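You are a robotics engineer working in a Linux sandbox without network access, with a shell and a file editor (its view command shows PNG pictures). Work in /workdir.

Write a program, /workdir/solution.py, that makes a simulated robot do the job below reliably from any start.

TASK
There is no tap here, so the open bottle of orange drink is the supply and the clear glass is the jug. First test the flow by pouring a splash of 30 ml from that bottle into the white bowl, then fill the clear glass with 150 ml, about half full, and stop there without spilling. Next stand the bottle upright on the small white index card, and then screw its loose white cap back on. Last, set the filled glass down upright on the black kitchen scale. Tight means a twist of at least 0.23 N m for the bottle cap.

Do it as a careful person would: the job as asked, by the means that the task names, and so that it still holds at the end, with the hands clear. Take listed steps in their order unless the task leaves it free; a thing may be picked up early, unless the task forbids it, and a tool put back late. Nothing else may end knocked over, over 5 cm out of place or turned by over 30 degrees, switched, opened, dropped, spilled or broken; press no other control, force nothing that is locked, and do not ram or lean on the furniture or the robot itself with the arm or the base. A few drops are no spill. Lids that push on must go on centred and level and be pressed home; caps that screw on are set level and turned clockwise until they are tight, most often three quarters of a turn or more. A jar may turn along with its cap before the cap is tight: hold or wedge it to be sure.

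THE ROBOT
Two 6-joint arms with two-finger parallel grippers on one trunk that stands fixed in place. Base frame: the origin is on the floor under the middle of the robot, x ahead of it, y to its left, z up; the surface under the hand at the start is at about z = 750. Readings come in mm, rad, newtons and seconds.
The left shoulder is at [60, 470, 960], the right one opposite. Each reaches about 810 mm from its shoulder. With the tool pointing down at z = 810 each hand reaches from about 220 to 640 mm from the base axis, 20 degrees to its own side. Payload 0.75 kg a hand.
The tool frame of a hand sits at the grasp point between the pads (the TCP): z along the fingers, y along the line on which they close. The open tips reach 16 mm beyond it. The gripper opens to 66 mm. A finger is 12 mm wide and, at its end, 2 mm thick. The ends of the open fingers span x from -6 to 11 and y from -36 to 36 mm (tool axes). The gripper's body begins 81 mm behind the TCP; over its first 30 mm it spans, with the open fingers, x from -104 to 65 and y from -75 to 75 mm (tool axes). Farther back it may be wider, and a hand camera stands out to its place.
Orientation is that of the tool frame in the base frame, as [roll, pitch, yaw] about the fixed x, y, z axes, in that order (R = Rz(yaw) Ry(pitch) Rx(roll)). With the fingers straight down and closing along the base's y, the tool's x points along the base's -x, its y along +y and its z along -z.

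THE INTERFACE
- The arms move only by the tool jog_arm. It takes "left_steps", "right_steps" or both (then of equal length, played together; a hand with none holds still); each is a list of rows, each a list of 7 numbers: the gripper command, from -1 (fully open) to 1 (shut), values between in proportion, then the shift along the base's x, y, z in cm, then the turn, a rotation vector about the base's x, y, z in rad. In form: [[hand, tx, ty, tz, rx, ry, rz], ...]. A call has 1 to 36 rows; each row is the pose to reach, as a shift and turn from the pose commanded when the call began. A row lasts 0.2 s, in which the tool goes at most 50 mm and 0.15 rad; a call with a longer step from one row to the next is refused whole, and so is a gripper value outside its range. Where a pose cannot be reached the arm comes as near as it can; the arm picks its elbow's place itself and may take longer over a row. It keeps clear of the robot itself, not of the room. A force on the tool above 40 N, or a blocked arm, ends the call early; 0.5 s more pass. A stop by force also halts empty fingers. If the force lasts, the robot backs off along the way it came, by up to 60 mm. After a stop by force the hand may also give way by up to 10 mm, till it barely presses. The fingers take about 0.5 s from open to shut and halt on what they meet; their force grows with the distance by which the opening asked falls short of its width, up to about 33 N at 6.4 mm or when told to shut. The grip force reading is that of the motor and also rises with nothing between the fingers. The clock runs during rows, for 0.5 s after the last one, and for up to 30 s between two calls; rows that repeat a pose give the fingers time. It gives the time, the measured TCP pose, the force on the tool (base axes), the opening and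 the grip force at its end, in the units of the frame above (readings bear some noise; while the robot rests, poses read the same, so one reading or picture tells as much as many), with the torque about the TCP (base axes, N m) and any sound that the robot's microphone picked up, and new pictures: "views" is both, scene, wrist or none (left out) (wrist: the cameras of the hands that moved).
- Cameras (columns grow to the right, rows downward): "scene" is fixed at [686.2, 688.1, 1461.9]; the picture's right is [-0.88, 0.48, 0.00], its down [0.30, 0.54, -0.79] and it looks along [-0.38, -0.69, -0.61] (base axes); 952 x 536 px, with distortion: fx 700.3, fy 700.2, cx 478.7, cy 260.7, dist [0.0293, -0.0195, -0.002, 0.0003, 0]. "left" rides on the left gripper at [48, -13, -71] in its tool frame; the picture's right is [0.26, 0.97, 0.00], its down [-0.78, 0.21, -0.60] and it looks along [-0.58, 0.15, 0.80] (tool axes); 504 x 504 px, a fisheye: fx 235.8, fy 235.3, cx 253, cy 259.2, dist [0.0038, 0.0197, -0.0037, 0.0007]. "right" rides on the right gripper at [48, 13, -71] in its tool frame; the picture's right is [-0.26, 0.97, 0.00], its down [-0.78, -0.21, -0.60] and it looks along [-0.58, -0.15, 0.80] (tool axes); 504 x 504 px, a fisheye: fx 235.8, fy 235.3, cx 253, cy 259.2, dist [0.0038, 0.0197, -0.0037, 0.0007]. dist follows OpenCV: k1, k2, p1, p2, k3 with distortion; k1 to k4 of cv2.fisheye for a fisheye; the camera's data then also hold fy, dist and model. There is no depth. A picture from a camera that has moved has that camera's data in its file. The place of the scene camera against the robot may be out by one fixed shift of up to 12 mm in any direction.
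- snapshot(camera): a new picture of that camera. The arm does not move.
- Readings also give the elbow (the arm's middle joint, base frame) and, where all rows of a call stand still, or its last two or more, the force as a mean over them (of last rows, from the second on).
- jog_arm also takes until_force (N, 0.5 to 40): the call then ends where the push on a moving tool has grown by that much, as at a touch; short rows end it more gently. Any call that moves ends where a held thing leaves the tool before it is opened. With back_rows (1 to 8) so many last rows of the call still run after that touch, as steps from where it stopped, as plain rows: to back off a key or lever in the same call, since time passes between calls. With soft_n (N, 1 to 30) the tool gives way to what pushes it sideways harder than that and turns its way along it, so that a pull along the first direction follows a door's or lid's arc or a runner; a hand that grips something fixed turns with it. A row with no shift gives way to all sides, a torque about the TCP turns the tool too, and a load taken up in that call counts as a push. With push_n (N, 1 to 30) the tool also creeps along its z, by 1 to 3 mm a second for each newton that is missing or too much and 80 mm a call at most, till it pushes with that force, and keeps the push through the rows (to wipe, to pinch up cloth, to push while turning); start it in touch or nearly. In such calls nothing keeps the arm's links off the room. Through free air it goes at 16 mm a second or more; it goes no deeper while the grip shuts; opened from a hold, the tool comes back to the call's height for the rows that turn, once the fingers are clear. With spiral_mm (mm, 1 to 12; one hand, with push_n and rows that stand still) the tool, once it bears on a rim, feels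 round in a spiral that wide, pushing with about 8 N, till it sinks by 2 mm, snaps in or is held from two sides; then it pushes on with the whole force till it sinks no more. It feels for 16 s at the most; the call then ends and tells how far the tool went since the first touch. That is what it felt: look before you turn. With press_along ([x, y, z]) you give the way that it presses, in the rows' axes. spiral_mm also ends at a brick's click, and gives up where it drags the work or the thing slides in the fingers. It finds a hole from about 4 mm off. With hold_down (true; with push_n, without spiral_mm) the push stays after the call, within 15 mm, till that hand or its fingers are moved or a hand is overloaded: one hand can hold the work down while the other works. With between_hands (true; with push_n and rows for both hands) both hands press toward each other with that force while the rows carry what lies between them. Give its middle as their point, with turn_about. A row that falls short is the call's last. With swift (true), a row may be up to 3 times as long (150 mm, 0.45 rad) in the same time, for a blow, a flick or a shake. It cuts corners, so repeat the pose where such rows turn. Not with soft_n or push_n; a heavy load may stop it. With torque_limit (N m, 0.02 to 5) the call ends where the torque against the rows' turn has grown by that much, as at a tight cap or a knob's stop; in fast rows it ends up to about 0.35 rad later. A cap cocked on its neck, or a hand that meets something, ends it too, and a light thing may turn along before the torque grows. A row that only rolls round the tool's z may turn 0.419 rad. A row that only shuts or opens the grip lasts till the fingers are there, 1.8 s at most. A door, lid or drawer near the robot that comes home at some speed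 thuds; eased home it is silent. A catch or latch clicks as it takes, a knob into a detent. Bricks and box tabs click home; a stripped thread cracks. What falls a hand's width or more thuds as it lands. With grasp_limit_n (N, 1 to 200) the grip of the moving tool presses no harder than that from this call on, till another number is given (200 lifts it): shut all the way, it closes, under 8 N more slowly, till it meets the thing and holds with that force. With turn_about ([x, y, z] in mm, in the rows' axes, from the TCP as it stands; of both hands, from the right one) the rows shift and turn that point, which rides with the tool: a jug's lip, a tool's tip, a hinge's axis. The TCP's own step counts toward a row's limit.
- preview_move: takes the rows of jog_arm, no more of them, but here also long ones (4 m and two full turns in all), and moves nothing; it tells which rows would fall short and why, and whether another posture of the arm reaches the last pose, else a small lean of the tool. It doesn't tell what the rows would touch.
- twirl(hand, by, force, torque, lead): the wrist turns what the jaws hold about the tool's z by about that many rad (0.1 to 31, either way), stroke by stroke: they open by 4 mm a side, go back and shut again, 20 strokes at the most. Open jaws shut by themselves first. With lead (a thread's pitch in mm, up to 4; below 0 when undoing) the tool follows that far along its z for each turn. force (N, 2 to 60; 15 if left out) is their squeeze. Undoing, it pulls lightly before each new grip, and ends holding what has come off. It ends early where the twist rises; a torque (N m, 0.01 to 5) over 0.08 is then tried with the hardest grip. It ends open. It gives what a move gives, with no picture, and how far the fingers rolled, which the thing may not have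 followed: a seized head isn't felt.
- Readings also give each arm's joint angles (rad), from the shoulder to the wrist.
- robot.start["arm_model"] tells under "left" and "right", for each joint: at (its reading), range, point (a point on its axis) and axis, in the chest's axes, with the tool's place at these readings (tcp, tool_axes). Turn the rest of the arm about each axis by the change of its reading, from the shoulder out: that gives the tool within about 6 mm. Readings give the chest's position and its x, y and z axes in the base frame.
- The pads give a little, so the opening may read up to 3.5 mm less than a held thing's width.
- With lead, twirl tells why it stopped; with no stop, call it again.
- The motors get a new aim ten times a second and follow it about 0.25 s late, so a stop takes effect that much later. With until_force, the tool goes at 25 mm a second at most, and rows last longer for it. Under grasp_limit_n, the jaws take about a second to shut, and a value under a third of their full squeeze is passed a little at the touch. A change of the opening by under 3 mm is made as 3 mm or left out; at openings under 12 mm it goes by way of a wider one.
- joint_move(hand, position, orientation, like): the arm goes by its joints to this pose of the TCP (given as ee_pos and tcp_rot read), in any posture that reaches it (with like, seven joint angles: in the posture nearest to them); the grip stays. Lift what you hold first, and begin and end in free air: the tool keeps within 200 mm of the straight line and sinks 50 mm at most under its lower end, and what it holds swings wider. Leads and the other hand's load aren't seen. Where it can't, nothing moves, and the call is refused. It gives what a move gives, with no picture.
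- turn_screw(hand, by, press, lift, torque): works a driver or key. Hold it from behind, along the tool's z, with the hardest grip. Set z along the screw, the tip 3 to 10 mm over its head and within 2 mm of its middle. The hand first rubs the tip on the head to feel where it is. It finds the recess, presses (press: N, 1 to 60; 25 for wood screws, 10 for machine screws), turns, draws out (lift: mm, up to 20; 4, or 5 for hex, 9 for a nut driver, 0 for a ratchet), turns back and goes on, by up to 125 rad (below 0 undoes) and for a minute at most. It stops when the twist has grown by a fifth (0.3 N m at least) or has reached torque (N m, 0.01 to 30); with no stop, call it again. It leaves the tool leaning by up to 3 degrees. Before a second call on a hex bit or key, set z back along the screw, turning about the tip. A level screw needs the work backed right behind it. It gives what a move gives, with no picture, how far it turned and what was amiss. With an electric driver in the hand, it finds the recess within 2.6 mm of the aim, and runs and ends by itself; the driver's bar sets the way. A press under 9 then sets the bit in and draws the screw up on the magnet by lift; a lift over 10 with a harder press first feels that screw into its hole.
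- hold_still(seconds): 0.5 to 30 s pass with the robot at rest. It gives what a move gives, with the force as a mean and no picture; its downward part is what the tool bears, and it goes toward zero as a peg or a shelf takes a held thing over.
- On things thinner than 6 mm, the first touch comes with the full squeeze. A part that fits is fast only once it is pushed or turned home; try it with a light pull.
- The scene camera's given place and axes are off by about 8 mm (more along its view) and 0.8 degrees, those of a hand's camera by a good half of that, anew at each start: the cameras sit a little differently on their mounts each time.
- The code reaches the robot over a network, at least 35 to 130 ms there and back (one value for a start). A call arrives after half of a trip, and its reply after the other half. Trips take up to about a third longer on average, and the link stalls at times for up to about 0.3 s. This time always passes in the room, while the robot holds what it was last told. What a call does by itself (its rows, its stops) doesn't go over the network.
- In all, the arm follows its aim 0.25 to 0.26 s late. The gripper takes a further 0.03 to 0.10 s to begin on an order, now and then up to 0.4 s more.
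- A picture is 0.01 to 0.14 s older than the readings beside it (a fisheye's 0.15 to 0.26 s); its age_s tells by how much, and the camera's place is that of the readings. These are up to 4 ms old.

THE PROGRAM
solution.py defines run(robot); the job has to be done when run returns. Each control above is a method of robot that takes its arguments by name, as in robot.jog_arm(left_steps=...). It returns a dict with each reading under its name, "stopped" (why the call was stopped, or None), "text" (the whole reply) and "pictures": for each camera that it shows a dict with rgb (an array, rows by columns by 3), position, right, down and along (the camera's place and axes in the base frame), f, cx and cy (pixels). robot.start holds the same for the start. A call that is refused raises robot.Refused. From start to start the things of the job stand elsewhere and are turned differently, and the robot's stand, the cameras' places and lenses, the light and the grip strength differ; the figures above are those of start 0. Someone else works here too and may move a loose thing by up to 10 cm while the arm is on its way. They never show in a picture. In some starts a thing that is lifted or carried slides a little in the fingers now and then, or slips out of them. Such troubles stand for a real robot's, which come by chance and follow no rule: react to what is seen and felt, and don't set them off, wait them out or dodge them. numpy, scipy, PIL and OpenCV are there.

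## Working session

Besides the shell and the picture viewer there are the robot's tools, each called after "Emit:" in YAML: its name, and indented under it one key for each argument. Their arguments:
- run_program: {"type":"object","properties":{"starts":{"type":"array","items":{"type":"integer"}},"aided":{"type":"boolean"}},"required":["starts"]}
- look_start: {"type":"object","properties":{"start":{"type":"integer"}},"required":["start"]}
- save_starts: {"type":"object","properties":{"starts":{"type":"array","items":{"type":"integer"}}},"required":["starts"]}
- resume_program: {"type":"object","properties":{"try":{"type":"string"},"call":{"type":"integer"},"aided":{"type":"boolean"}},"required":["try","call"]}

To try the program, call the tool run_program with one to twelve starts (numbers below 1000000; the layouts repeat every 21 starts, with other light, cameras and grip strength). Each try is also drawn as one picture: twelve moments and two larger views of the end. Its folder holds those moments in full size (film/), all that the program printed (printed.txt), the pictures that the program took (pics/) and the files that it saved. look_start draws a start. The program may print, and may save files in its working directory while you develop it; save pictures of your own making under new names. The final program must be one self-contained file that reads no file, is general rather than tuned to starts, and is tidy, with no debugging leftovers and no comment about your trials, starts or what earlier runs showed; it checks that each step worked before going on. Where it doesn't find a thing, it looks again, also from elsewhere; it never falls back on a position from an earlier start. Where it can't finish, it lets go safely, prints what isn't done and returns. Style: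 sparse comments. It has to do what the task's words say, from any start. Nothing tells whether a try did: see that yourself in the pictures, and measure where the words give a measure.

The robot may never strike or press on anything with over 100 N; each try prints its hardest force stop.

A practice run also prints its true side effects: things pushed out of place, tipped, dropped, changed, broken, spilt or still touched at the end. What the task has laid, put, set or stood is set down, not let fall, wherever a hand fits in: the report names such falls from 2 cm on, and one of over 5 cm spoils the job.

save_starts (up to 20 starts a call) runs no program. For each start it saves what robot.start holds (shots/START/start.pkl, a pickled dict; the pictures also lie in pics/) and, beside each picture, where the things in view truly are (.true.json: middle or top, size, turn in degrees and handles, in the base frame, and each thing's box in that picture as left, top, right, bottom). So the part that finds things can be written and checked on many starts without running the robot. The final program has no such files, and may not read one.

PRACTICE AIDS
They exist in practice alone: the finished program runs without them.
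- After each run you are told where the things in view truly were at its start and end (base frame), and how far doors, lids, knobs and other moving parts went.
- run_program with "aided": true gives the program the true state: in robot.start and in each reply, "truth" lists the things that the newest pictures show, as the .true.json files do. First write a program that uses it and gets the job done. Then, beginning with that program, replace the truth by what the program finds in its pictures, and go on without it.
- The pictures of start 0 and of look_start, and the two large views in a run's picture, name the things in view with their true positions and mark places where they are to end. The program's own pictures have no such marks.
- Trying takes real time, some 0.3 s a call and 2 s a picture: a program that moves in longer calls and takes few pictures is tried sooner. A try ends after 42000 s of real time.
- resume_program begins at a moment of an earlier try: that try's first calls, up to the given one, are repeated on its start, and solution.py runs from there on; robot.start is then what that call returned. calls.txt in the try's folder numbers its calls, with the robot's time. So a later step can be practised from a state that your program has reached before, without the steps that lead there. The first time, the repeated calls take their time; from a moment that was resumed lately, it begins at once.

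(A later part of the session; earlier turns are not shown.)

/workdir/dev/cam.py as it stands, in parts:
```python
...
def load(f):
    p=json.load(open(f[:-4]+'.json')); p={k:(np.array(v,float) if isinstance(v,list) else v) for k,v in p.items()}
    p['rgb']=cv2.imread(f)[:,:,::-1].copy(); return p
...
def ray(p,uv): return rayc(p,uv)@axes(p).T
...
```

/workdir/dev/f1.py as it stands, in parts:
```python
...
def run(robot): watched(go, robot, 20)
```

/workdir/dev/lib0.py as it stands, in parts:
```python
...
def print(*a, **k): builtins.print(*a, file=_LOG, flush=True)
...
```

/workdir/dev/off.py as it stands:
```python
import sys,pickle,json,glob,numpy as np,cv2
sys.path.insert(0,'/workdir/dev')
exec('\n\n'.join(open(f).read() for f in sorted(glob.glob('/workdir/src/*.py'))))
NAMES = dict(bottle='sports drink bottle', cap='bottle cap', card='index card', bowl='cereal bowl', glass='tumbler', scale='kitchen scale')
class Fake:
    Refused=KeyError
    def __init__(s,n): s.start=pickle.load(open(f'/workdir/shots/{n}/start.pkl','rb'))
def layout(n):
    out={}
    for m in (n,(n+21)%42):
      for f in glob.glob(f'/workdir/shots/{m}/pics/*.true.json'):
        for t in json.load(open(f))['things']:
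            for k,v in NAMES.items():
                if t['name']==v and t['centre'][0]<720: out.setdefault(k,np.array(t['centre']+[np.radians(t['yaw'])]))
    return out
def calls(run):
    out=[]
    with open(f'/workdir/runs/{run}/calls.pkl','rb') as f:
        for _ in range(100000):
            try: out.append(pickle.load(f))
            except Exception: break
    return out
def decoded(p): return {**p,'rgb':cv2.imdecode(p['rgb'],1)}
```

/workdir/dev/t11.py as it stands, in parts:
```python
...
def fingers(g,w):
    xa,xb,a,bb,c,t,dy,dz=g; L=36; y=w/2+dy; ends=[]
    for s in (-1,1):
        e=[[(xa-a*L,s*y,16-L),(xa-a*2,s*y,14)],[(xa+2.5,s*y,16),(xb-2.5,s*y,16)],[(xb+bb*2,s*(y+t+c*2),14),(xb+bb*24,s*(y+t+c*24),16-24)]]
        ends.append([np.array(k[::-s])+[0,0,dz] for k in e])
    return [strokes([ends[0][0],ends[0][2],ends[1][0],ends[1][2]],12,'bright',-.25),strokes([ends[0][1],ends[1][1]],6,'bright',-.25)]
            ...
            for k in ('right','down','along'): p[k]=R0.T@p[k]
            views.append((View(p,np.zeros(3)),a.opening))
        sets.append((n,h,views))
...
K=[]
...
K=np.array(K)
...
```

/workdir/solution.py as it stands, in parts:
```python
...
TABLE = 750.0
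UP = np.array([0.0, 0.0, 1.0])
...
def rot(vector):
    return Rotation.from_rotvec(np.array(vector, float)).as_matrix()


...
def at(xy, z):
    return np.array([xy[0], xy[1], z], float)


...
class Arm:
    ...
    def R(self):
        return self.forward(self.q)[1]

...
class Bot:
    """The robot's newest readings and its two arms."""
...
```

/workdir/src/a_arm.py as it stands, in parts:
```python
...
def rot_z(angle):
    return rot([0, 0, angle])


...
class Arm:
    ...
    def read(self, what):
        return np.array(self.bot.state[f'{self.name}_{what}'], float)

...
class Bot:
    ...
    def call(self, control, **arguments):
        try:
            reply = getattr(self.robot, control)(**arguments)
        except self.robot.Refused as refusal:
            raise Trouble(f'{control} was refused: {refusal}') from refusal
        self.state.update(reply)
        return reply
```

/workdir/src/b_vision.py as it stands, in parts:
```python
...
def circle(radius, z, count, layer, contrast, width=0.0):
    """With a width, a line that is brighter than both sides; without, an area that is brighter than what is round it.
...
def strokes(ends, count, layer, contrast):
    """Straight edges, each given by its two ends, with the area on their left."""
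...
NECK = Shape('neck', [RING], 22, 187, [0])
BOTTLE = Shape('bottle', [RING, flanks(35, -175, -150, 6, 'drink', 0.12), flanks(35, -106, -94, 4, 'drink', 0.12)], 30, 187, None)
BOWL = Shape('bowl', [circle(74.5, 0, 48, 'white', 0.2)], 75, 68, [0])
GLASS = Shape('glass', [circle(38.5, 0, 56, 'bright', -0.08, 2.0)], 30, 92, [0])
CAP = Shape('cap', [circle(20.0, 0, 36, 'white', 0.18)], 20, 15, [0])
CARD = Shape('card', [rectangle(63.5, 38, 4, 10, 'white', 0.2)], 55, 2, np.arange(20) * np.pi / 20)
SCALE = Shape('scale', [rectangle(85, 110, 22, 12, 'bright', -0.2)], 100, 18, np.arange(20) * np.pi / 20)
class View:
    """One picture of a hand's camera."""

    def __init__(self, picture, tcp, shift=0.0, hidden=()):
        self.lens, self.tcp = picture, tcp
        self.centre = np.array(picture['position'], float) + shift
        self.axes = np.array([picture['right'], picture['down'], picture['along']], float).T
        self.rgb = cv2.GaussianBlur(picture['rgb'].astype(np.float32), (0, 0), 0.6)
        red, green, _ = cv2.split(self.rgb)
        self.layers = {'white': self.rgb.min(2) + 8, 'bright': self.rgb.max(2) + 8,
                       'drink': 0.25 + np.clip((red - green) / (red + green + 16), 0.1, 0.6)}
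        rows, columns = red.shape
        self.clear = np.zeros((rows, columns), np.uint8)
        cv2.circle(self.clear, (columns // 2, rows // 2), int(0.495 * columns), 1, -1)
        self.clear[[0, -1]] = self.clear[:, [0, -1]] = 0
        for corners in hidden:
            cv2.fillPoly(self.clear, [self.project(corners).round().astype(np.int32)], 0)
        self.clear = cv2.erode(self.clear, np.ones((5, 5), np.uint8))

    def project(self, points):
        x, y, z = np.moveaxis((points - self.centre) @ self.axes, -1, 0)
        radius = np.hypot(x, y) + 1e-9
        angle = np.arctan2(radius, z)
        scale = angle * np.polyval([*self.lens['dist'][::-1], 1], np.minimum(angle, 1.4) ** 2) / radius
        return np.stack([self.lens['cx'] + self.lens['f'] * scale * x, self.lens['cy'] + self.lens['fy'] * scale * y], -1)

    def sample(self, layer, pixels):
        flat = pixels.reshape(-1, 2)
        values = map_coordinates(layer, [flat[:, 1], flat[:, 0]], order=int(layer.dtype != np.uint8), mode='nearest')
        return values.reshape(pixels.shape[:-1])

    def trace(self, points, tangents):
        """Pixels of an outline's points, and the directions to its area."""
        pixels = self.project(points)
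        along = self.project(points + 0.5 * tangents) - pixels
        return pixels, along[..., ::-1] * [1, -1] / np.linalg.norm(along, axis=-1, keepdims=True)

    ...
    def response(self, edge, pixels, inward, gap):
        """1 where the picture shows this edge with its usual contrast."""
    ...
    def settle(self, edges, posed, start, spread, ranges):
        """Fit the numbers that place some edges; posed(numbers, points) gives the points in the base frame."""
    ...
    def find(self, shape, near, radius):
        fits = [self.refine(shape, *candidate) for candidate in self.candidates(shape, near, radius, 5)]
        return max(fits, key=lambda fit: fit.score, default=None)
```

View /workdir/view/m.jpg

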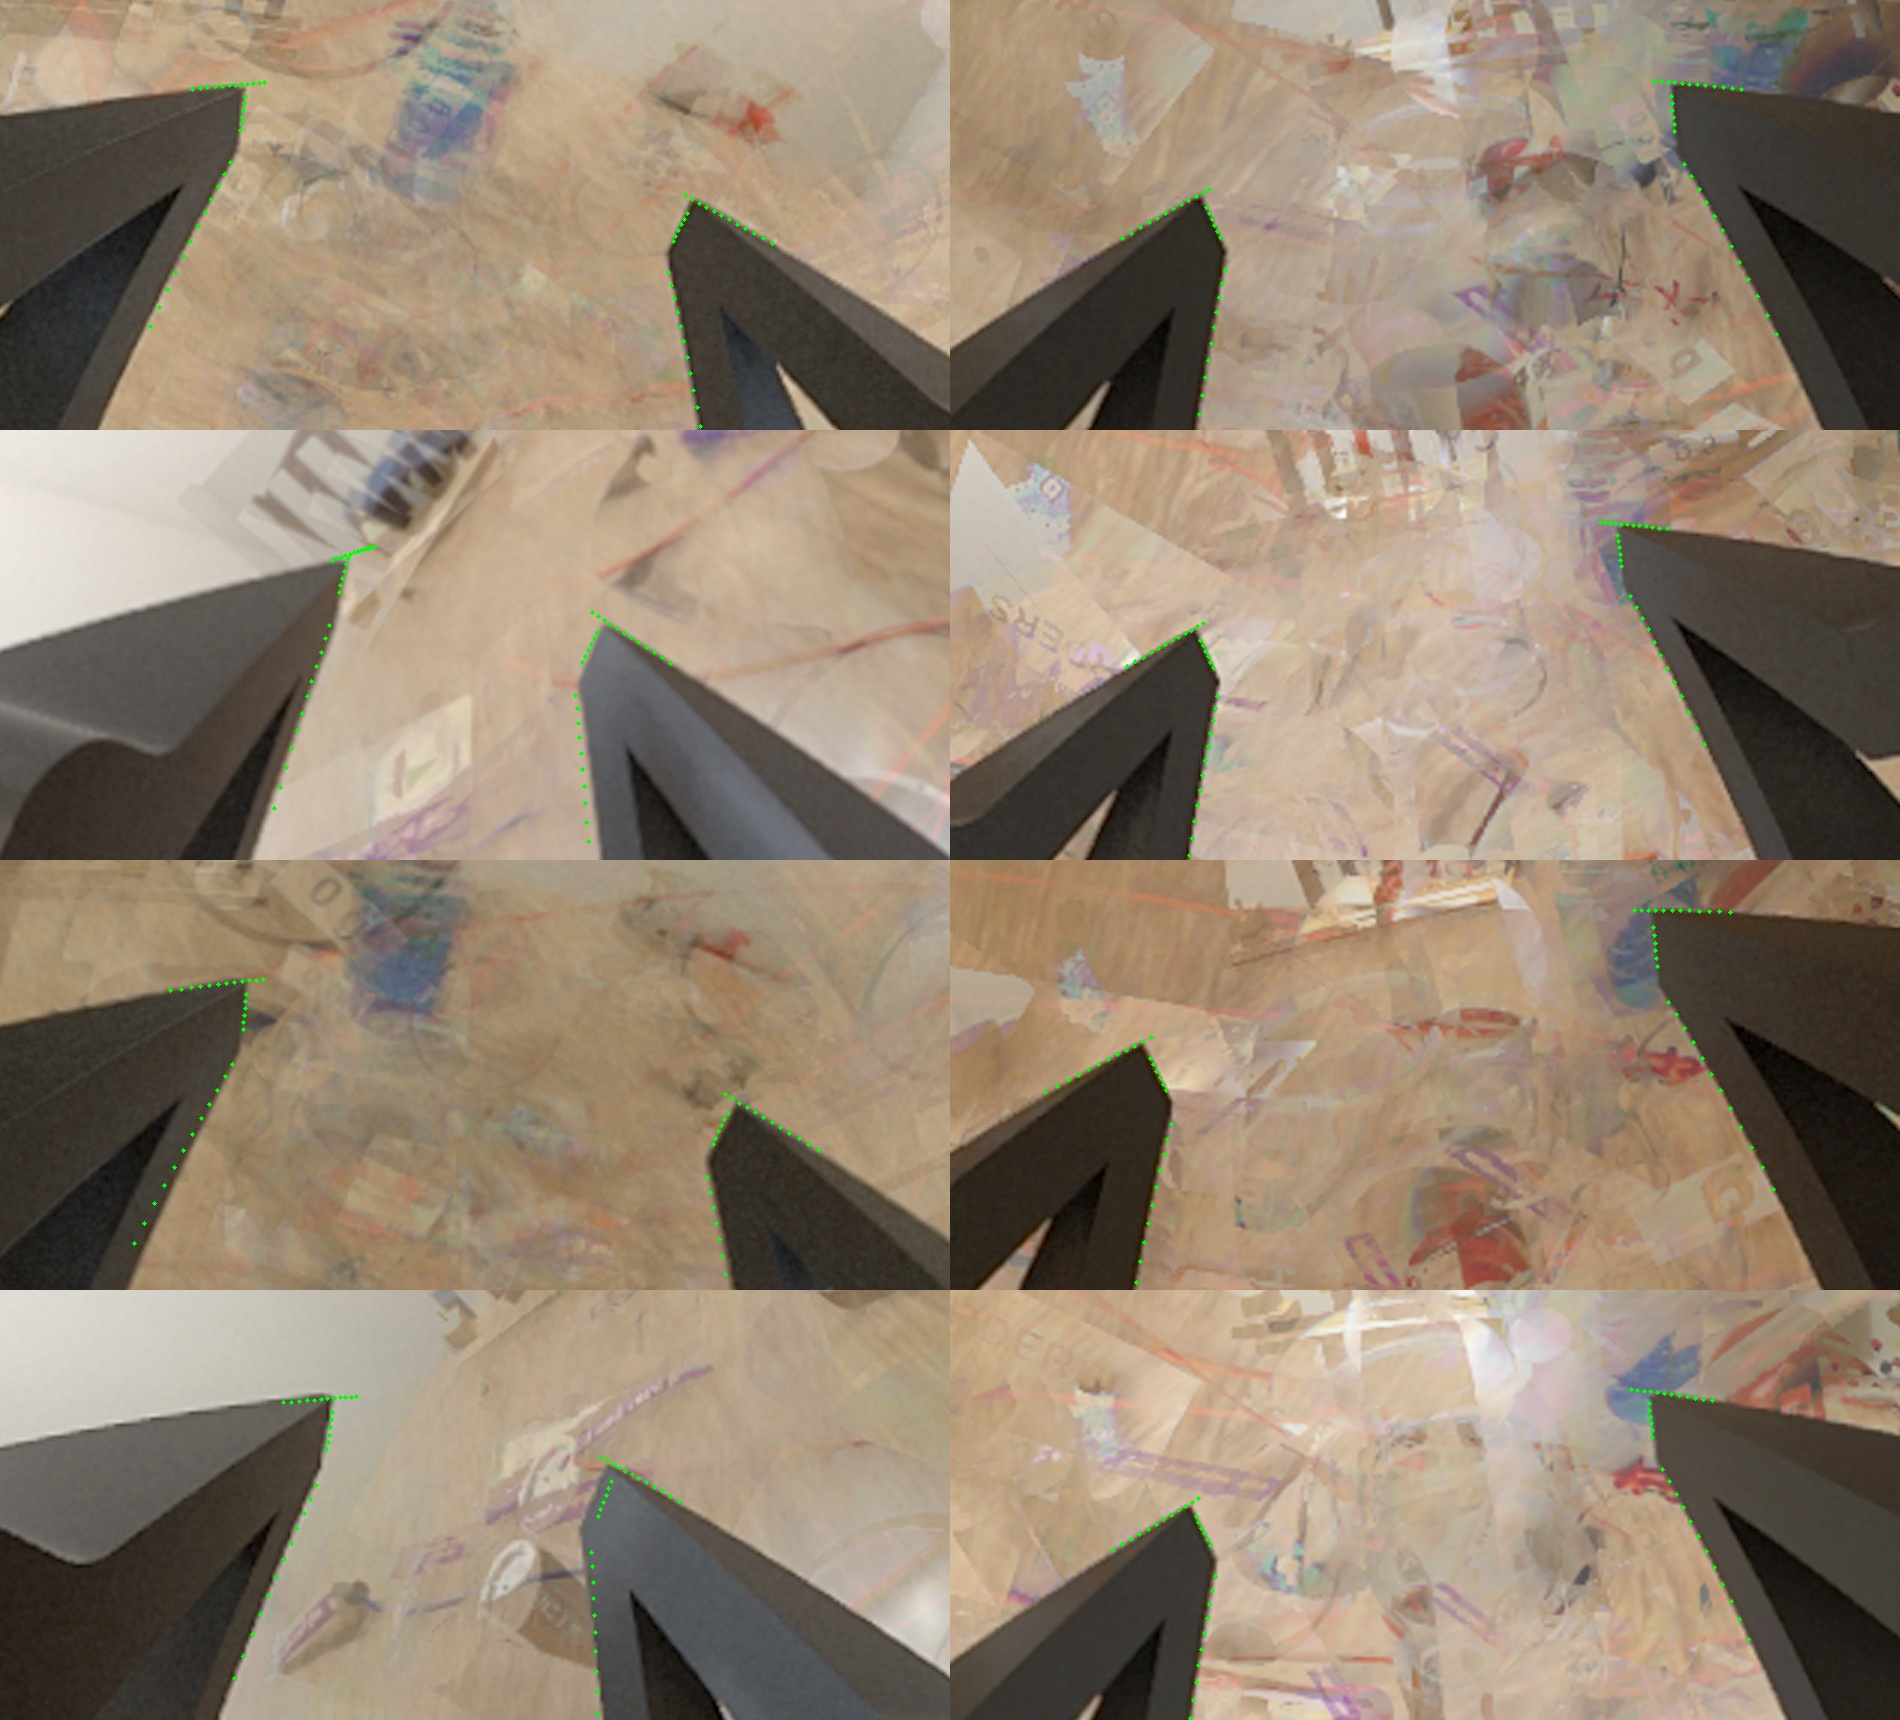

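```bash
cd /workdir; cat > dev/t12.py <<'E'
exec(open('/workdir/dev/t11.py').read().split("print([np.round")[0])
import cam
np.set_printoptions(linewidth=200,suppress=True,precision=2)
def corners(v):
    L=v.layers['bright']; m=(L<0.5*(np.percentile(L[150:330,100:400],5)+np.percentile(L[150:330,100:400],70))-8).astype(np.uint8); m[:150]=0; m=cv2.morphologyEx(m,cv2.MORPH_OPEN,np.ones((3,3)))
    m[340:]=0; m[:,:40]=0; m[:,464:]=0
    cs=sorted(cv2.findContours(m,cv2.RETR_EXTERNAL,cv2.CHAIN_APPROX_NONE)[0],key=lambda c:-cv2.contourArea(c))[:2]; cs.sort(key=lambda c:c[:,0,0].mean()); out=[]
    for s,c in zip((1,-1),cs):
        c=c[:,0].astype(float); T=c[np.argmax(s*c[:,0]*.7-c[:,1])]; low=c[(c[:,1]>T[1]+30)&(c[:,1]<T[1]+90)]
        inner=np.array([low[low[:,1]==y][np.argmax(s*low[low[:,1]==y][:,0])] for y in np.unique(low[:,1])])
        up=c[(s*(T[0]-c[:,0])>5)&(s*(T[0]-c[:,0])<45)]; top=np.array([up[up[:,0]==x][np.argmin(up[up[:,0]==x][:,1])] for x in np.unique(up[:,0])])
        low=c[(c[:,1]>T[1]+3)&(c[:,1]<T[1]+15)]; tip=np.array([low[low[:,1]==y][np.argmax(s*low[low[:,1]==y][:,0])] for y in np.unique(low[:,1])])
        lines=[]
        for P,nn in ((top,[0,1.]),(tip,[-s,0.]),(inner,[-s,0.])):
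            off=np.arange(-3,3.01,.1); q=P[:,None]+off[:,None]*nn; val=v.sample(L,q-1.2*np.array(nn))-v.sample(L,q+1.2*np.array(nn)); P=P+off[val.argmax(1),None]*nn
            lines.append(cam.ray(v.lens,P))
        out.append(lines)
    return out
D=[(n,h,[(v.centre,w,corners(v)) for v,w in views]) for n,h,views in sets]
def model(g,w,s):
    xa,xb,a,bb,c,t,dy,dz,z35,x35=g; y=w/2+dy; o=np.array([x35,0,z35])*(66-w)/31+[0,0,dz]
    return [(o+[xb,s*(y+t),16],np.array([bb,s*c,-1])),(o+[xa,s*y,16],np.array([1.,0,0])),(o+[xa,s*y,16],np.array([-a,0,-1]))]
def res(x,free,full=False):
    g=x[:10]; K=x[10:].reshape(-1,6); r=[]; rr=[]
    for k,(n,h,views) in zip(K,D):
        for C,w,F in views:
            e=[]
            for s,lines in zip((-1,1),F):
                for rays,(P,d) in zip(lines,model(g,w,s)):
                    nrm=np.cross(P-C-k[:3],d); nrm=rot(k[3:])@nrm/np.linalg.norm(nrm); e.append(rays[::3]@nrm*236)
            r+=e; rr.append([np.sqrt((z**2).mean()) for z in e])
    if full: return np.array(rr)
    return np.r_[np.concatenate(r)/.5,(K/[4,4,4,.005,.005,.005]).ravel(),(g[5]-1)/2,g[6]/2,g[7]/3,g[8]/free,g[9]/free]
for free in (.01,5):
    s=least_squares(res,np.r_[-3,7,.16,.26,.26,2.,0,0,0,0,np.zeros(6*len(D))],args=(free,),loss='soft_l1',x_scale='jac',max_nfev=40); K=s.x[10:].reshape(-1,6)
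    print('xa,xb,a,b,c,t,dy,dz,z35,x35',np.round(s.x[:10],3).tolist(),np.median(res(s.x,free,True),0)); print(K[::2].mean(0),K[1::2].mean(0),K[:,:3].std(0),np.degrees(K[:,3:].std(0)))
print(np.c_[K[:,:3],np.degrees(K[:,3:])].round(1)[:10])
E
time python3 dev/t12.py
```

```text
xa,xb,a,b,c,t,dy,dz,z35,x35 [-2.493, 9.629, 0.161, 0.243, 0.288, -5.176, 1.167, 1.711, -0.019, -0.136] [0.54 0.53 0.58 0.83 0.9  1.1 ]
[-1.1   1.76 -0.54 -0.02  0.    0.02] [-2.22 -1.6  -0.72  0.02  0.   -0.01] [4.24 4.18 4.73] [2.06 0.87 2.26]
xa,xb,a,b,c,t,dy,dz,z35,x35 [7.27, 18.683, 0.179, 0.108, 0.756, -9.645, -4.205, -11.119, -15.457, 5.833] [0.62 0.45 0.56 0.81 0.56 1.41]
[ 1.46  7.38 -0.18 -0.05  0.01 -0.02] [-0.56 -3.87  0.28  0.02 -0.   -0.  ] [4.6  6.36 3.76] [2.97 2.62 1.9 ]
[[  4.5   6.6  -0.1  -2.3   5.7  -0.2]
 [ -1.7  -6.5  -0.6   0.5  -0.2  -0.4]
 [ -2.5   3.4  -0.9  -0.5  -2.7   0.2]
 [  0.6  -5.4 -10.6   1.7  -0.4   0.4]
 [  0.6  10.7   2.6  -7.8   1.   -4.1]
 [ -7.2  -5.3   5.3   1.8   0.2  -0.3]
 [ -3.4  12.3   2.6  -6.4   0.1  -2.9]
 [  0.5  -5.8  -0.6   1.1   0.1  -0. ]
 [ -7.3   6.    1.1  -0.6  -2.9   0.1]
 [  0.1  -4.7   5.7   1.6  -0.    0.1]]
real	1m26.589s
user	1m35.377s
sys	0m0.295s
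```

```bash
cd /workdir; cat > dev/t13.py <<'E'
exec(open('/workdir/dev/off.py').read())
np.set_printoptions(linewidth=200,suppress=True,precision=2)
for n in (0,2):
    f=Fake(n); b=Bot(f); C=calls(f'014_start{n}'); f.start['tag']='start'
    for e in [f.start]+C:
        p=e['pictures'].get('left')
        if not p: continue
        b.state.update(e); a=b.left; p0,R0=a.read('ee_pos'),Rotation.from_euler('xyz',a.read('tcp_rot')).as_matrix()
        print(n,e['tag'],R0.T@(np.array(p['position'])-p0),(R0.T@p['along']).round(3).tolist(),a.R.T@(np.array(p['position'])-a.p),p['age_s'])
print(list(p))
E
python3 dev/t13.py
```

```text
0 start [ 49.46 -12.12 -70.59] [-0.576, 0.151, 0.803] [ 49.76 -11.91 -70.  ] 0.218
0 L1 [ 49.17 -13.69 -70.45] [-0.578, 0.151, 0.802] [ 49.16 -14.04 -70.55] 0.198
0 L2 [ 49.41 -13.98 -70.84] [-0.578, 0.151, 0.802] [ 49.25 -14.07 -70.5 ] 0.219
0 L3 [ 49.39 -13.51 -70.57] [-0.577, 0.151, 0.803] [ 49.82 -13.57 -70.69] 0.214
0 LT1 [ 47.27 -13.01 -72.5 ] [-0.576, 0.155, 0.802] [ 47.56 -13.59 -72.33] 0.213
0 LT2 [ 47.41 -12.76 -72.18] [-0.577, 0.154, 0.802] [ 48.02 -13.18 -72.24] 0.208
0 LT3 [ 47.28 -12.93 -72.05] [-0.576, 0.153, 0.803] [ 47.8  -13.62 -71.95] 0.202
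0 bowl1 [ 46.82 -12.86 -71.43] [-0.577, 0.154, 0.802] [ 46.19 -13.15 -71.23] 0.214
0 bowl2 [ 46.81 -12.16 -71.74] [-0.575, 0.153, 0.803] [ 46.15 -12.54 -71.81] 0.209
0 glass1 [ 47.13 -12.34 -72.26] [-0.576, 0.154, 0.803] [ 47.41 -12.93 -72.35] 0.201
0 glass2 [ 47.22 -12.27 -72.05] [-0.576, 0.154, 0.803] [ 47.29 -12.27 -71.91] 0.195
0 pinch1 [ 49.5  -12.96 -69.86] [-0.576, 0.152, 0.803] [ 49.59 -12.64 -69.72] 0.2
0 scale1 [ 49.13 -13.39 -70.64] [-0.578, 0.151, 0.802] [ 49.51 -13.5  -70.72] 0.2
2 start [ 47.   -11.8  -70.43] [-0.577, 0.152, 0.802] [ 46.93 -11.46 -70.4 ] 0.225
2 L1 [ 49.09 -11.58 -70.52] [-0.577, 0.153, 0.802] [ 49.2  -11.55 -70.61] 0.22
2 L2 [ 48.29 -11.82 -70.56] [-0.577, 0.154, 0.802] [ 48.61 -11.48 -70.37] 0.245
2 L3 [ 48.71 -11.48 -70.67] [-0.577, 0.153, 0.802] [ 48.93 -11.65 -70.62] 0.22
2 LT1 [ 47.63 -13.78 -70.64] [-0.576, 0.152, 0.803] [ 47.09 -14.13 -70.35] 0.241
2 LT2 [ 47.72 -13.77 -70.49] [-0.577, 0.152, 0.803] [ 48.68 -14.44 -70.25] 0.243
2 LT3 [ 47.72 -13.63 -70.13] [-0.577, 0.153, 0.803] [ 47.74 -13.67 -70.18] 0.249
2 bowl1 [ 47.44 -12.92 -69.56] [-0.576, 0.154, 0.803] [ 47.4  -12.86 -69.19] 0.24
2 bowl2 [ 47.98 -12.73 -69.62] [-0.577, 0.153, 0.802] [ 47.46 -12.76 -69.4 ] 0.227
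2 glass1 [ 47.42 -12.75 -69.81] [-0.577, 0.153, 0.802] [ 47.11 -12.81 -69.86] 0.25
2 glass2 [ 47.21 -12.56 -69.87] [-0.576, 0.153, 0.803] [ 47.27 -13.43 -69.71] 0.248
2 pinch1 [ 47.76 -11.64 -70.29] [-0.577, 0.153, 0.803] [ 47.88 -11.56 -70.32] 0.229
2 scale1 [ 48.3  -11.35 -70.61] [-0.578, 0.152, 0.802] [ 48.96 -11.97 -70.48] 0.224Traceback (most recent call last):
  File "/workdir/dev/t13.py", line 10, in <module>
    print(list(p))
          ~~~~^^^
TypeError: 'NoneType' object is not iterable
```

```bash
cd /workdir; python3 - <<'E'
s=open('dev/t11.py').read()
s=s.replace("            views.append((View(","            p['position']=np.array([48,13*a.side,-71.]); q=np.array([[-.2588*a.side,.9659,0],[-.776,-.208*a.side,-.596],[-.577,-.153*a.side,.802]]); U,_,V=np.linalg.svd(q); p['right'],p['down'],p['along']=U@V\n            views.append((View(")
open('dev/t11.py','w').write(s)
E
sed -i 's/max_nfev=40/max_nfev=20/' dev/t12.py; time python3 dev/t12.py
```

```text
xa,xb,a,b,c,t,dy,dz,z35,x35 [-3.581, 7.32, 0.161, 0.258, 0.268, -0.671, 1.444, 0.819, 0.007, 0.225] [0.34 0.57 0.43 0.3  0.87 0.38]
[-1.13  2.56 -1.95 -0.02 -0.   -0.  ] [-2.38 -1.85 -1.85  0.02  0.01 -0.  ] [3.79 3.06 4.35] [1.05 0.65 0.7 ]
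xa,xb,a,b,c,t,dy,dz,z35,x35 [-3.341, 7.273, 0.163, 0.263, 0.259, 0.182, 1.217, 0.458, -0.081, 0.3] [0.33 0.6  0.59 0.37 0.76 0.43]
[-1.08  1.89 -1.82 -0.01  0.    0.  ] [-2.53 -1.5  -1.25  0.01  0.01 -0.  ] [3.84 2.73 4.87] [0.89 0.8  0.72]
[[ -2.    1.5  -5.6  -0.6   0.9   0.2]
 [ -3.7  -5.2  -2.4   0.    0.7  -0.7]
 [ -2.2   0.9  -0.3  -0.3   0.2  -0.1]
 [  0.4  -1.5 -12.3   0.6   0.2   0. ]
 [ -2.4   0.    4.6  -1.9   0.6  -0.4]
 [-10.1  -2.6   4.4   0.5   0.8  -0.3]
 [ -7.1   2.6   3.9  -0.1   0.1   0.3]
 [ -0.8  -3.3  -2.7   0.4   0.5  -0.2]
 [ -7.4   3.6   2.6   0.2   1.2   0.2]
 [ -2.4  -2.2   5.3   1.    0.6   0.1]]
real	0m43.610s
user	0m47.898s
sys	0m0.332s
```

```bash
cd /workdir; python3 - <<'E'
s=open('dev/t12.py').read()
s=s[:s.index("def model(g")]+'''
pickle.dump(D,open('tmp/fing.pkl','wb'))
'''
open('dev/t12.py','w').write(s)
E
python3 dev/t12.py; cat > dev/t14.py <<'E'
exec(open('/workdir/dev/off.py').read())
from scipy.optimize import least_squares
np.set_printoptions(linewidth=200,suppress=True,precision=2)
D=pickle.load(open('tmp/fing.pkl','rb'))
names='xa xb a b c t dy dz dc dt lean toe'.split(); g0=np.array([-4,7,.16,.26,.26,0,0,0,0,0,0,0])
def model(g,w,s,near):
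    xa,xb,a,bb,c,t,dy,dz,dc,dt,lean,toe=g; y=w/2+dy; o=np.array([0,0,dz])
    return [(o+[xb,s*(y+t+dt*near),16],np.array([bb,s*(c+dc*near),-1])),(o+[xa,s*y,16],np.array([1.,s*lean,0])),(o+[xa,s*y,16],np.array([-a,s*toe,-1]))]
def one(g,k,h,views):
    r=[]; Rk=rot(k[3:])
    for C,w,F in views:
        for s,lines in zip((-1,1),F):
            for rays,(P,d) in zip(lines,model(g,w,s,s*C[1]>0)):
                nrm=np.cross(P-C-k[:3],d); nrm=Rk@nrm/np.linalg.norm(nrm); e=rays@nrm*236; m=len(e)//2; r+=[np.median(e[:m]),np.median(e[m:])]
    return np.array(r)
for sg in ([9,9,1,1,1,2,1,1,1e-4,1e-4,1e-4,1e-4],[9,9,1,1,1,2,1,1,1,3,1e-4,1e-4],[9,9,1,1,1,2,1,1,1,3,.1,.1]):
    g=g0.copy(); K=np.zeros((len(D),6)); sg=np.array(sg); sk=np.array([4,4,4,.005,.005,.005])
    for it in range(10):
        A=[];B=[];R=[]
        for i,(k,(n,h,views)) in enumerate(zip(K,D)):
            r=one(g,k,h,views); J=np.zeros((len(r),12+K.size)); R.append(r)
            for j in range(12): J[:,j]=(one(g+1e-5*np.eye(12)[j],k,h,views)-r)/1e-5
            for j in range(6): J[:,12+6*i+j]=(one(g,k+1e-5*np.eye(6)[j],h,views)-r)/1e-5
            w=1/.25/np.sqrt(1+(r/(.5 if it>3 else 10))**2); A.append(J*w[:,None]); B.append(r*w)
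        S=np.r_[sg,np.tile(sk,len(D))]; x=np.r_[g-g0,K.ravel()]
        d=np.linalg.lstsq(np.vstack(A+[np.diag(1/S)]),np.r_[np.concatenate(B),x/S],rcond=None)[0]; g=g-d[:12]; K-=d[12:].reshape(-1,6)
    print(dict(zip(names,np.round(g,3).tolist()))); print(' L',np.median(R[::2],0)); print(' R',np.median(R[1::2],0),'mad',np.median(np.abs(np.concatenate(R))).round(2)); print(' ',K[::2].mean(0),K[1::2].mean(0),K[:,:3].std(0),np.degrees(K[:,3:].std(0)))
pickle.dump(K,open('tmp/K.pkl','wb'))
E
time python3 dev/t14.py
```

```text
{'xa': -0.689, 'xb': 10.434, 'a': 0.175, 'b': 0.205, 'c': 0.424, 't': -1.895, 'dy': 0.929, 'dz': 0.718, 'dc': -0.0, 'dt': -0.0, 'lean': -0.0, 'toe': 0.0}
 L [-0.64 -0.28  0.03  0.26  0.05  0.63  0.07 -0.02  0.31  0.24  0.04  0.47  0.04  0.23  1.59  1.58  0.17  2.5   0.02 -0.14 -0.57 -0.65 -0.14 -1.13]
 R [ 0.18  0.13 -0.1  -0.11 -0.11 -0.59 -0.    0.19 -0.11 -0.22 -0.03 -0.65] mad 0.22
  [ 0.75  1.9  -0.77 -0.01 -0.   -0.  ] [-0.86 -1.55 -0.19  0.01  0.    0.  ] [4.39 3.26 4.36] [0.56 0.12 0.2 ]
{'xa': -0.44, 'xb': 10.384, 'a': 0.176, 'b': 0.186, 'c': 0.509, 't': -0.892, 'dy': 0.795, 'dz': 0.52, 'dc': -0.052, 'dt': -0.402, 'lean': -0.0, 'toe': 0.0}
 L [-0.33 -0.15  0.06  0.23 -0.07  0.47 -0.03 -0.1   0.29  0.17 -0.03  0.33  0.15  0.27  1.43  1.46  0.26  2.55  0.16  0.14 -0.55 -0.55 -0.31 -1.41]
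 R [ 0.17  0.12 -0.11 -0.11 -0.07 -0.57  0.    0.05 -0.06 -0.21  0.03 -0.49] mad 0.2
  [ 0.79  1.92 -0.57 -0.01 -0.    0.  ] [-0.9  -1.56 -0.13  0.01  0.   -0.  ] [4.44 3.2  4.35] [0.6  0.11 0.22]
{'xa': 0.825, 'xb': 10.65, 'a': 0.364, 'b': 0.193, 'c': 0.465, 't': 1.158, 'dy': -0.153, 'dz': -1.012, 'dc': -0.016, 'dt': 0.485, 'lean': 0.013, 'toe': 0.101}
 L [-0.04  0.01 -0.07  0.1  -0.08 -0.1   0.06  0.04  0.08  0.06 -0.   -0.03  0.03  0.04 -0.03 -0.03  0.05  0.04 -0.01 -0.01 -0.13 -0.14  0.04 -0.06]
 R [ 0.05  0.05  0.05 -0.03 -0.02 -0.05 -0.04  0.03 -0.03 -0.03 -0.01  0.03] mad 0.07
  [ 0.83  1.08  0.56  0.   -0.   -0.  ] [-0.97 -0.88  0.79 -0.    0.    0.  ] [4.41 2.96 4.28] [0.23 0.12 0.27]
real	0m6.255s
user	0m9.520s
sys	0m0.052s
```

```bash
cd /workdir
python3 - <<'E'
s=open('/workdir/src/b_vision.py').read()
s=s.replace('''    def __init__(self, picture, tcp, shift=0.0, hidden=()):
        self.lens, self.tcp = picture, tcp
        self.centre = np.array(picture['position'], float) + shift
        self.axes = np.array([picture['right'], picture['down'], picture['along']], float).T
''','''    def __init__(self, picture, centre, axes, tcp=None, hidden=()):
        self.lens, self.centre, self.axes, self.tcp = picture, centre, axes, tcp
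''')
s+='''

class Eye:
    """A hand's camera. It finds its true place on the hand from the outline of the fingers."""

    def __init__(self, arm):
        self.arm = arm
        picture = arm.bot.state['pictures'][arm.name]
        self.place = arm.R.T @ (np.array(picture['position']) - arm.p)
        self.axes = arm.R.T @ np.array([picture['right'], picture['down'], picture['along']], float).T
        self.given = self.place, self.axes
        self.backlit = [picture['rgb']]

    def finger(self, side, top, inner):
        """The corners of a fingertip, and points so far back along its two outer edges."""
        y = self.arm.opening / 2
        upper, lower = np.array([11, side * (y + 1.25), 16]), np.array([1, side * y, 16])
        return (upper + np.outer(top, [0.193, 0.457 * side, -1]), lower + np.outer(inner, [-0.364, 0.1 * side, -1]))

    def calibrate(self, picture):
        self.backlit.append(picture['rgb'])
        view, ends = View({**picture, 'rgb': np.max(self.backlit, 0)}, *self.given), []
        for side in (-1, 1):
            top, inner = self.finger(side, [2, 24], [36, 2, 0])
            ends += [pair[::-side] for pair in (inner[:2], inner[2] + [[2, 0, 0], [8, 0, 0]], top)]
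        edge = strokes(ends, 10, 'bright', -0.25)
        grid = np.arange(-15, 15.1, 1.5)
        shifts = np.stack(np.meshgrid(grid, grid, grid[::2]), -1).reshape(-1, 3)
        pixels, inward = view.trace(edge.points[::2] - shifts[:, None], edge.tangents[::2])
        shift = shifts[np.argmax(np.clip(view.response(edge, pixels, inward, 2.5), 0, 2).mean(1))]
        numbers, score = view.settle([edge], lambda k, points: view.centre + (points - k[:3] - view.centre) @ rot(k[3:]),
                                     [*shift, 0, 0, 0], [6, 6, 6, 0.005, 0.005, 0.005], [5, 3, 2])
        if score > 0.7:
            self.place, self.axes = view.centre + numbers[:3], rot(numbers[3:]) @ view.axes
        return score

    def view(self, picture):
        arm = self.arm
        if len(self.backlit) < 4 and arm.opening > 64:
            self.calibrate(picture)
        p, R, hidden = arm.p, arm.R, []
        for side in (-1, 1):
            top, inner = self.finger(side, np.linspace(80, 0, 9), np.linspace(0, 95, 9))
            hidden.append(p + np.vstack([top, inner, [-10, 150 * side, -80]]) @ R.T)
        return View(picture, p + R @ self.place, R @ self.axes, p, hidden)

    def look(self):
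        return self.view(self.arm.bot.call('snapshot', camera=self.arm.name)['pictures'][self.arm.name])
'''
open('/workdir/src/b_vision.py','w').write(s)
E
cat >> dev/off.py <<'E'
SH=dict(bottle=BOTTLE,bowl=BOWL,glass=GLASS,cap=CAP,card=CARD,scale=SCALE,neck=NECK)
np.set_printoptions(linewidth=200,suppress=True,precision=2)
def views(run):
    """yields (entry, eye, view, bot) for every hand picture of a run"""
    f=Fake.__new__(Fake); n=int(run.split('start')[-1]); import os
    f.start=pickle.load(open(f'/workdir/runs/{run}/start.pkl' if os.path.exists(f'/workdir/runs/{run}/start.pkl') else f'/workdir/shots/{n}/start.pkl','rb'))
    b=Bot(f); eyes={a.name:Eye(a) for a in (b.left,b.right)}
    for i,e in enumerate(calls(run)):
        b.state.update(e); e['i']=i
        for h,p in e['pictures'].items():
            if h in eyes: yield e,eyes[h],eyes[h].view(decoded(p)),b
def tr(e,n):
    t=e['truth'].get(NAMES['bottle' if n=='neck' else n]); return None if t is None else np.array(t['centre'],float)
def posedpts(v,shape,s):
    T=Rotation.align_vectors([s.up],[UP])[0].as_matrix(); yaw=np.arctan2(*(s.place-v.centre)[1::-1]) if shape.yaws is None else s.yaw
    return np.vstack([s.place+e.points@(T@rot_z(yaw)).T for e in shape.edges])
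def crop(v,P,text='',size=300,margin=1.5,Q=None):
    uv=v.project(P); c=(uv.min(0)+uv.max(0))/2; h=max(np.ptp(uv,axis=0).max()/2*margin,25); k=size/2/h
    im=v.lens['rgb'][:,:,::-1].copy(); im[v.clear==0]//=2
    im=cv2.warpAffine(im,np.array([[k,0,size/2-k*c[0]],[0,k,size/2-k*c[1]]]),(size,size),flags=cv2.INTER_CUBIC)
    for p in uv: cv2.circle(im,tuple(((p-c)*k+size/2).round().astype(int)),1,(0,255,0),-1)
    for p in ([] if Q is None else v.project(Q)): cv2.circle(im,tuple(((p-c)*k+size/2).round().astype(int)),1,(255,0,255),-1)
    cv2.putText(im,text,(3,14),0,.45,(0,255,255),1); return im
def sheet(ims,cols,out):
    ims=list(ims)
    while len(ims)%cols: ims.append(np.zeros_like(ims[0]))
    cv2.imwrite(out,np.vstack([np.hstack(ims[i:i+cols]) for i in range(0,len(ims),cols)]))
E
cat > dev/t15.py <<'E'
exec(open('/workdir/dev/off.py').read())
import time
old=Eye.calibrate
def cal(s,p): t=time.time(); sc=old(s,p); print(' ',s.arm.name[0],round(sc,2),(s.place-[48,13*s.arm.side,-71]).round(1),end=''); return sc
Eye.calibrate=cal
for n in range(12):
    for _ in views(f'014_start{n}'): pass
    print()
print(pickle.load(open('tmp/K.pkl','rb'))[:,:3].round(1).reshape(-1,6))
E
time python3 dev/t15.py
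```

```text
  l 0.92 [-1.1  0.8 -2.9]  r 1.0 [-1.8 -5.9  1. ]  r 1.0 [-1.8 -5.8  0.9]  r 1.0 [-1.8 -5.8  0.9]  l 1.0 [-1.1  0.8 -3. ]  l 1.0 [-1.1  0.8 -2.9]
  l 0.93 [-0.   0.1  3.3]  r 1.0 [ 2.5 -0.7 -8.8]  r 1.0 [ 2.5 -0.7 -8.9]  r 1.0 [ 2.5 -0.6 -8.9]  l 0.99 [0.  0.1 3.3]  l 1.0 [0.  0.1 3.3]
  l 0.91 [-1.1 -2.8  8.3]  r 1.0 [-8.7 -2.1  7.2]  r 1.0 [-8.7 -2.   7.2]  r 1.0 [-8.7 -1.9  7.3]  l 1.0 [-1.1 -2.8  8.3]  l 1.0 [-1.1 -2.8  8.3]
  l 0.9 [-5.1  2.6  7. ]  r 1.0 [ 1.1 -3.1  0.4]  r 1.0 [ 1.1 -3.   0.4]  r 1.0 [ 1.1 -3.1  0.3]  l 1.0 [-5.1  2.6  7.1]  l 1.0 [-5.1  2.6  7.1]
  l 0.79 [-6.4  3.8  4.7]  r 1.0 [-0.7 -1.1  8.2]  r 1.0 [-0.7 -1.1  8.2]  r 1.0 [-0.7 -1.1  8.4]  l 1.0 [-6.3  3.8  4.9]  l 1.0 [-6.4  3.8  4.9]
  l 1.0 [ 8.9 -3.7 -3.1]  r 1.0 [-1.5 -0.3  5.3]  r 1.0 [-1.6 -0.2  5.2]  r 1.0 [-1.6 -0.2  5.3]  l 1.0 [ 9.  -3.7 -3.1]  l 1.0 [ 9.  -3.7 -3.1]
  l 1.0 [2.1 2.7 0.3]  r 1.0 [1.7 4.  1.4]  r 1.0 [1.7 4.1 1.4]  r 1.0 [1.7 4.1 1.4]  l 1.0 [2.1 2.8 0.3]  l 1.0 [2.1 2.8 0.3]
  l 0.96 [ 4.8 -2.4  0.6]  r 1.0 [10.3  2.9  2.1]  r 1.0 [10.4  3.   2. ]  r 1.0 [10.4  3.   2. ]  l 1.0 [ 4.8 -2.4  0.6]  l 1.0 [ 4.8 -2.4  0.6]
  l 1.0 [ 7.2 -1.5 -4.2]  r 1.0 [-1.   1.2  5.4]  r 1.0 [-1.   1.2  5.4]  r 1.0 [-1.1  1.2  5.4]  l 1.0 [ 7.2 -1.5 -4.2]  l 1.0 [ 7.2 -1.5 -4.2]
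  l 0.99 [3.8 2.  1.5]  r 1.0 [-2.3 -2.6 -0.1]  r 1.0 [-2.2 -2.6 -0.2]  r 1.0 [-2.2 -2.6 -0.2]  l 1.0 [3.8 2.  1.5]  l 1.0 [3.8 2.  1.5]
  l 1.0 [-1.2  3.5  1.4]  r 1.0 [-3.4 -3.6  5.8]  r 1.0 [-3.3 -3.6  5.8]  r 1.0 [-3.4 -3.6  5.9]  l 1.0 [-1.2  3.5  1.4]  l 1.0 [-1.1  3.5  1.4]
  l 1.0 [1.4 6.1 7.6]  r 1.0 [-3.6  0.  -0.9]  r 1.0 [-3.6  0.1 -0.9]  r 1.0 [-3.6  0.1 -0.9]  l 1.0 [1.4 6.1 7.5]  l 1.0 [1.4 6.1 7.6]
[[ -1.1   1.1  -4.3  -2.1  -5.7  -0.3]
 [ -0.3  -0.2   1.8   2.2  -0.7 -10.4]
 [ -1.3  -2.5   6.9  -9.   -2.2   5.8]
 [ -5.5   2.5   5.7   0.7  -3.   -1. ]
 [ -6.6   3.8   3.6  -1.2  -1.1   6.5]
 [  8.8  -3.6  -4.2  -2.   -0.2   3.5]
 [  1.8   2.6  -1.    1.4   3.9   0.1]
 [  4.2  -2.3  -1.4   9.9   3.    0.7]
 [  6.7  -1.4  -6.   -1.5   1.3   4.1]
 [  3.5   2.3  -0.4  -2.6  -2.5  -1.6]
 [ -1.3   3.9  -0.1  -3.6  -3.4   4.4]
 [  1.1   6.6   6.1  -3.9   0.1  -2.2]]
real	0m9.715s
user	0m9.451s
sys	0m0.451s
```

```bash
cd /workdir; cat > dev/t16.py <<'E'
exec(open('/workdir/dev/off.py').read())
import time
jobs=[a.split(':') for a in sys.argv[2:]]   # shape:tag:radius
rng=np.random.default_rng(0); res={}; ims={}
for run in sorted(glob.glob('/workdir/runs/'+sys.argv[1]),key=lambda s:int(s.split('start')[-1])):
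    run=run.split('/')[-1]
    for e,eye,v,b in views(run):
        for name,tag,rad in jobs:
            if e['tag']!=tag or tr(e,name) is None: continue
            rad=float(rad); T=tr(e,name); t=time.time(); s=v.find(SH[name],T+np.r_[rng.uniform(-.4,.4,2)*rad,0],rad); t=time.time()-t
            if s is None: res.setdefault((name,tag),[]).append((999,0,0,0,t)); continue
            err=s.level-at(T,TABLE+SH[name].height); res.setdefault((name,tag),[]).append((np.hypot(*err[:2]),s.score,err[2],np.degrees(np.arccos(s.up[2])),t))
            ims.setdefault((name,tag),[]).append(crop(v,posedpts(v,SH[name],s),f'{run[9:]} {tag} {s.score:.2f} {np.hypot(*err[:2]):.0f}',160))
for k,r in res.items():
    r=np.array(r); print(*k,'err',r[:,0].round().astype(int).tolist(),'score',(100*r[:,1]).round().astype(int).tolist(),'tilt',r[:,3].round().astype(int).tolist(),'t',r[:,4].mean().round(1))
sheet(sum(ims.values(),[]),12,'view/m.jpg')
E
time python3 dev/t16.py '014_*' bottle:L1:200 bottle:L2:200 bottle:R1:200 bottle:LT1:130 bottle:RT1:130 bottle:LT2:30 bottle:LT3:20 glass:L1:200 glass:L2:200 glass:pinch1:120 glass:glass2:50
```

```text
bottle L1 err [12, 18, 4, 6, 21, 21, 6, 4, 6, 6, 3, 3] score [87, 86, 86, 89, 82, 78, 86, 80, 82, 76, 81, 77] tilt [1, 1, 0, 3, 5, 4, 3, 2, 2, 3, 4, 1] t 0.3
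glass L1 err [9, 13, 14, 9, 22, 21, 15, 11, 5, 22, 17, 1] score [94, 67, 97, 100, 89, 85, 89, 91, 67, 55, 96, 75] tilt [2, 2, 0, 3, 2, 1, 1, 1, 1, 1, 2, 1] t 0.2
bottle R1 err [5, 3, 10, 24, 12, 5, 12, 13, 24, 9, 4, 0] score [92, 89, 90, 94, 82, 85, 86, 88, 70, 86, 84, 86] tilt [2, 1, 2, 2, 1, 2, 2, 5, 3, 1, 3, 2] t 0.3
bottle RT1 err [4, 3, 20, 9, 4, 19, 26, 26, 15, 21, 24, 20] score [85, 79, 79, 75, 74, 75, 83, 82, 77, 75, 76, 81] tilt [1, 2, 2, 3, 2, 3, 5, 5, 4, 3, 3, 1] t 0.2
bottle L2 err [8, 13, 2, 6, 19, 14, 6, 6, 3, 5, 4, 5] score [82, 86, 82, 77, 77, 77, 84, 76, 83, 72, 84, 80] tilt [1, 1, 0, 2, 6, 5, 2, 2, 1, 2, 4, 1] t 0.3
glass L2 err [11, 9, 19, 20, 13, 15, 12, 14, 3, 4, 19, 7] score [99, 86, 98, 100, 100, 94, 99, 99, 78, 77, 100, 92] tilt [1, 2, 2, 3, 3, 1, 1, 2, 1, 3, 1, 2] t 0.2
bottle LT1 err [11, 7, 12, 14, 27, 20, 15, 3, 5, 24, 13, 13] score [79, 72, 83, 78, 71, 84, 79, 74, 75, 74, 73, 78] tilt [2, 3, 2, 1, 3, 6, 1, 0, 2, 3, 4, 1] t 0.2
bottle LT2 err [13, 10, 10, 15, 15, 19, 12, 6, 7, 26, 21, 13] score [81, 77, 78, 77, 45, 83, 83, 79, 72, 84, 40, 82] tilt [2, 2, 1, 3, 1, 5, 1, 1, 1, 2, 2, 1] t 0.1
bottle LT3 err [9, 6, 9, 12, 12, 14, 11, 1, 4, 21, 16, 10] score [83, 85, 83, 66, 42, 79, 85, 83, 82, 85, 41, 83] tilt [2, 2, 1, 4, 3, 5, 2, 2, 2, 4, 2, 2] t 0.1
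glass glass2 err [11, 6, 13, 51, 13, 20, 17, 6, 5, 34, 29, 5] score [49, 76, 25, 22, 38, 26, 81, 80, 77, 21, 46, 82] tilt [1, 1, 1, 0, 1, 1, 2, 2, 1, 0, 1, 1] t 0.1
glass pinch1 err [14, 13, 14, 14, 15, 13, 7, 12, 13, 13, 15, 12] score [96, 90, 93, 98, 76, 92, 99, 99, 96, 92, 87, 98] tilt [3, 2, 4, 7, 3, 2, 3, 3, 3, 5, 0, 3] t 0.1
real	0m36.291s
user	0m38.473s
sys	0m3.290s
```

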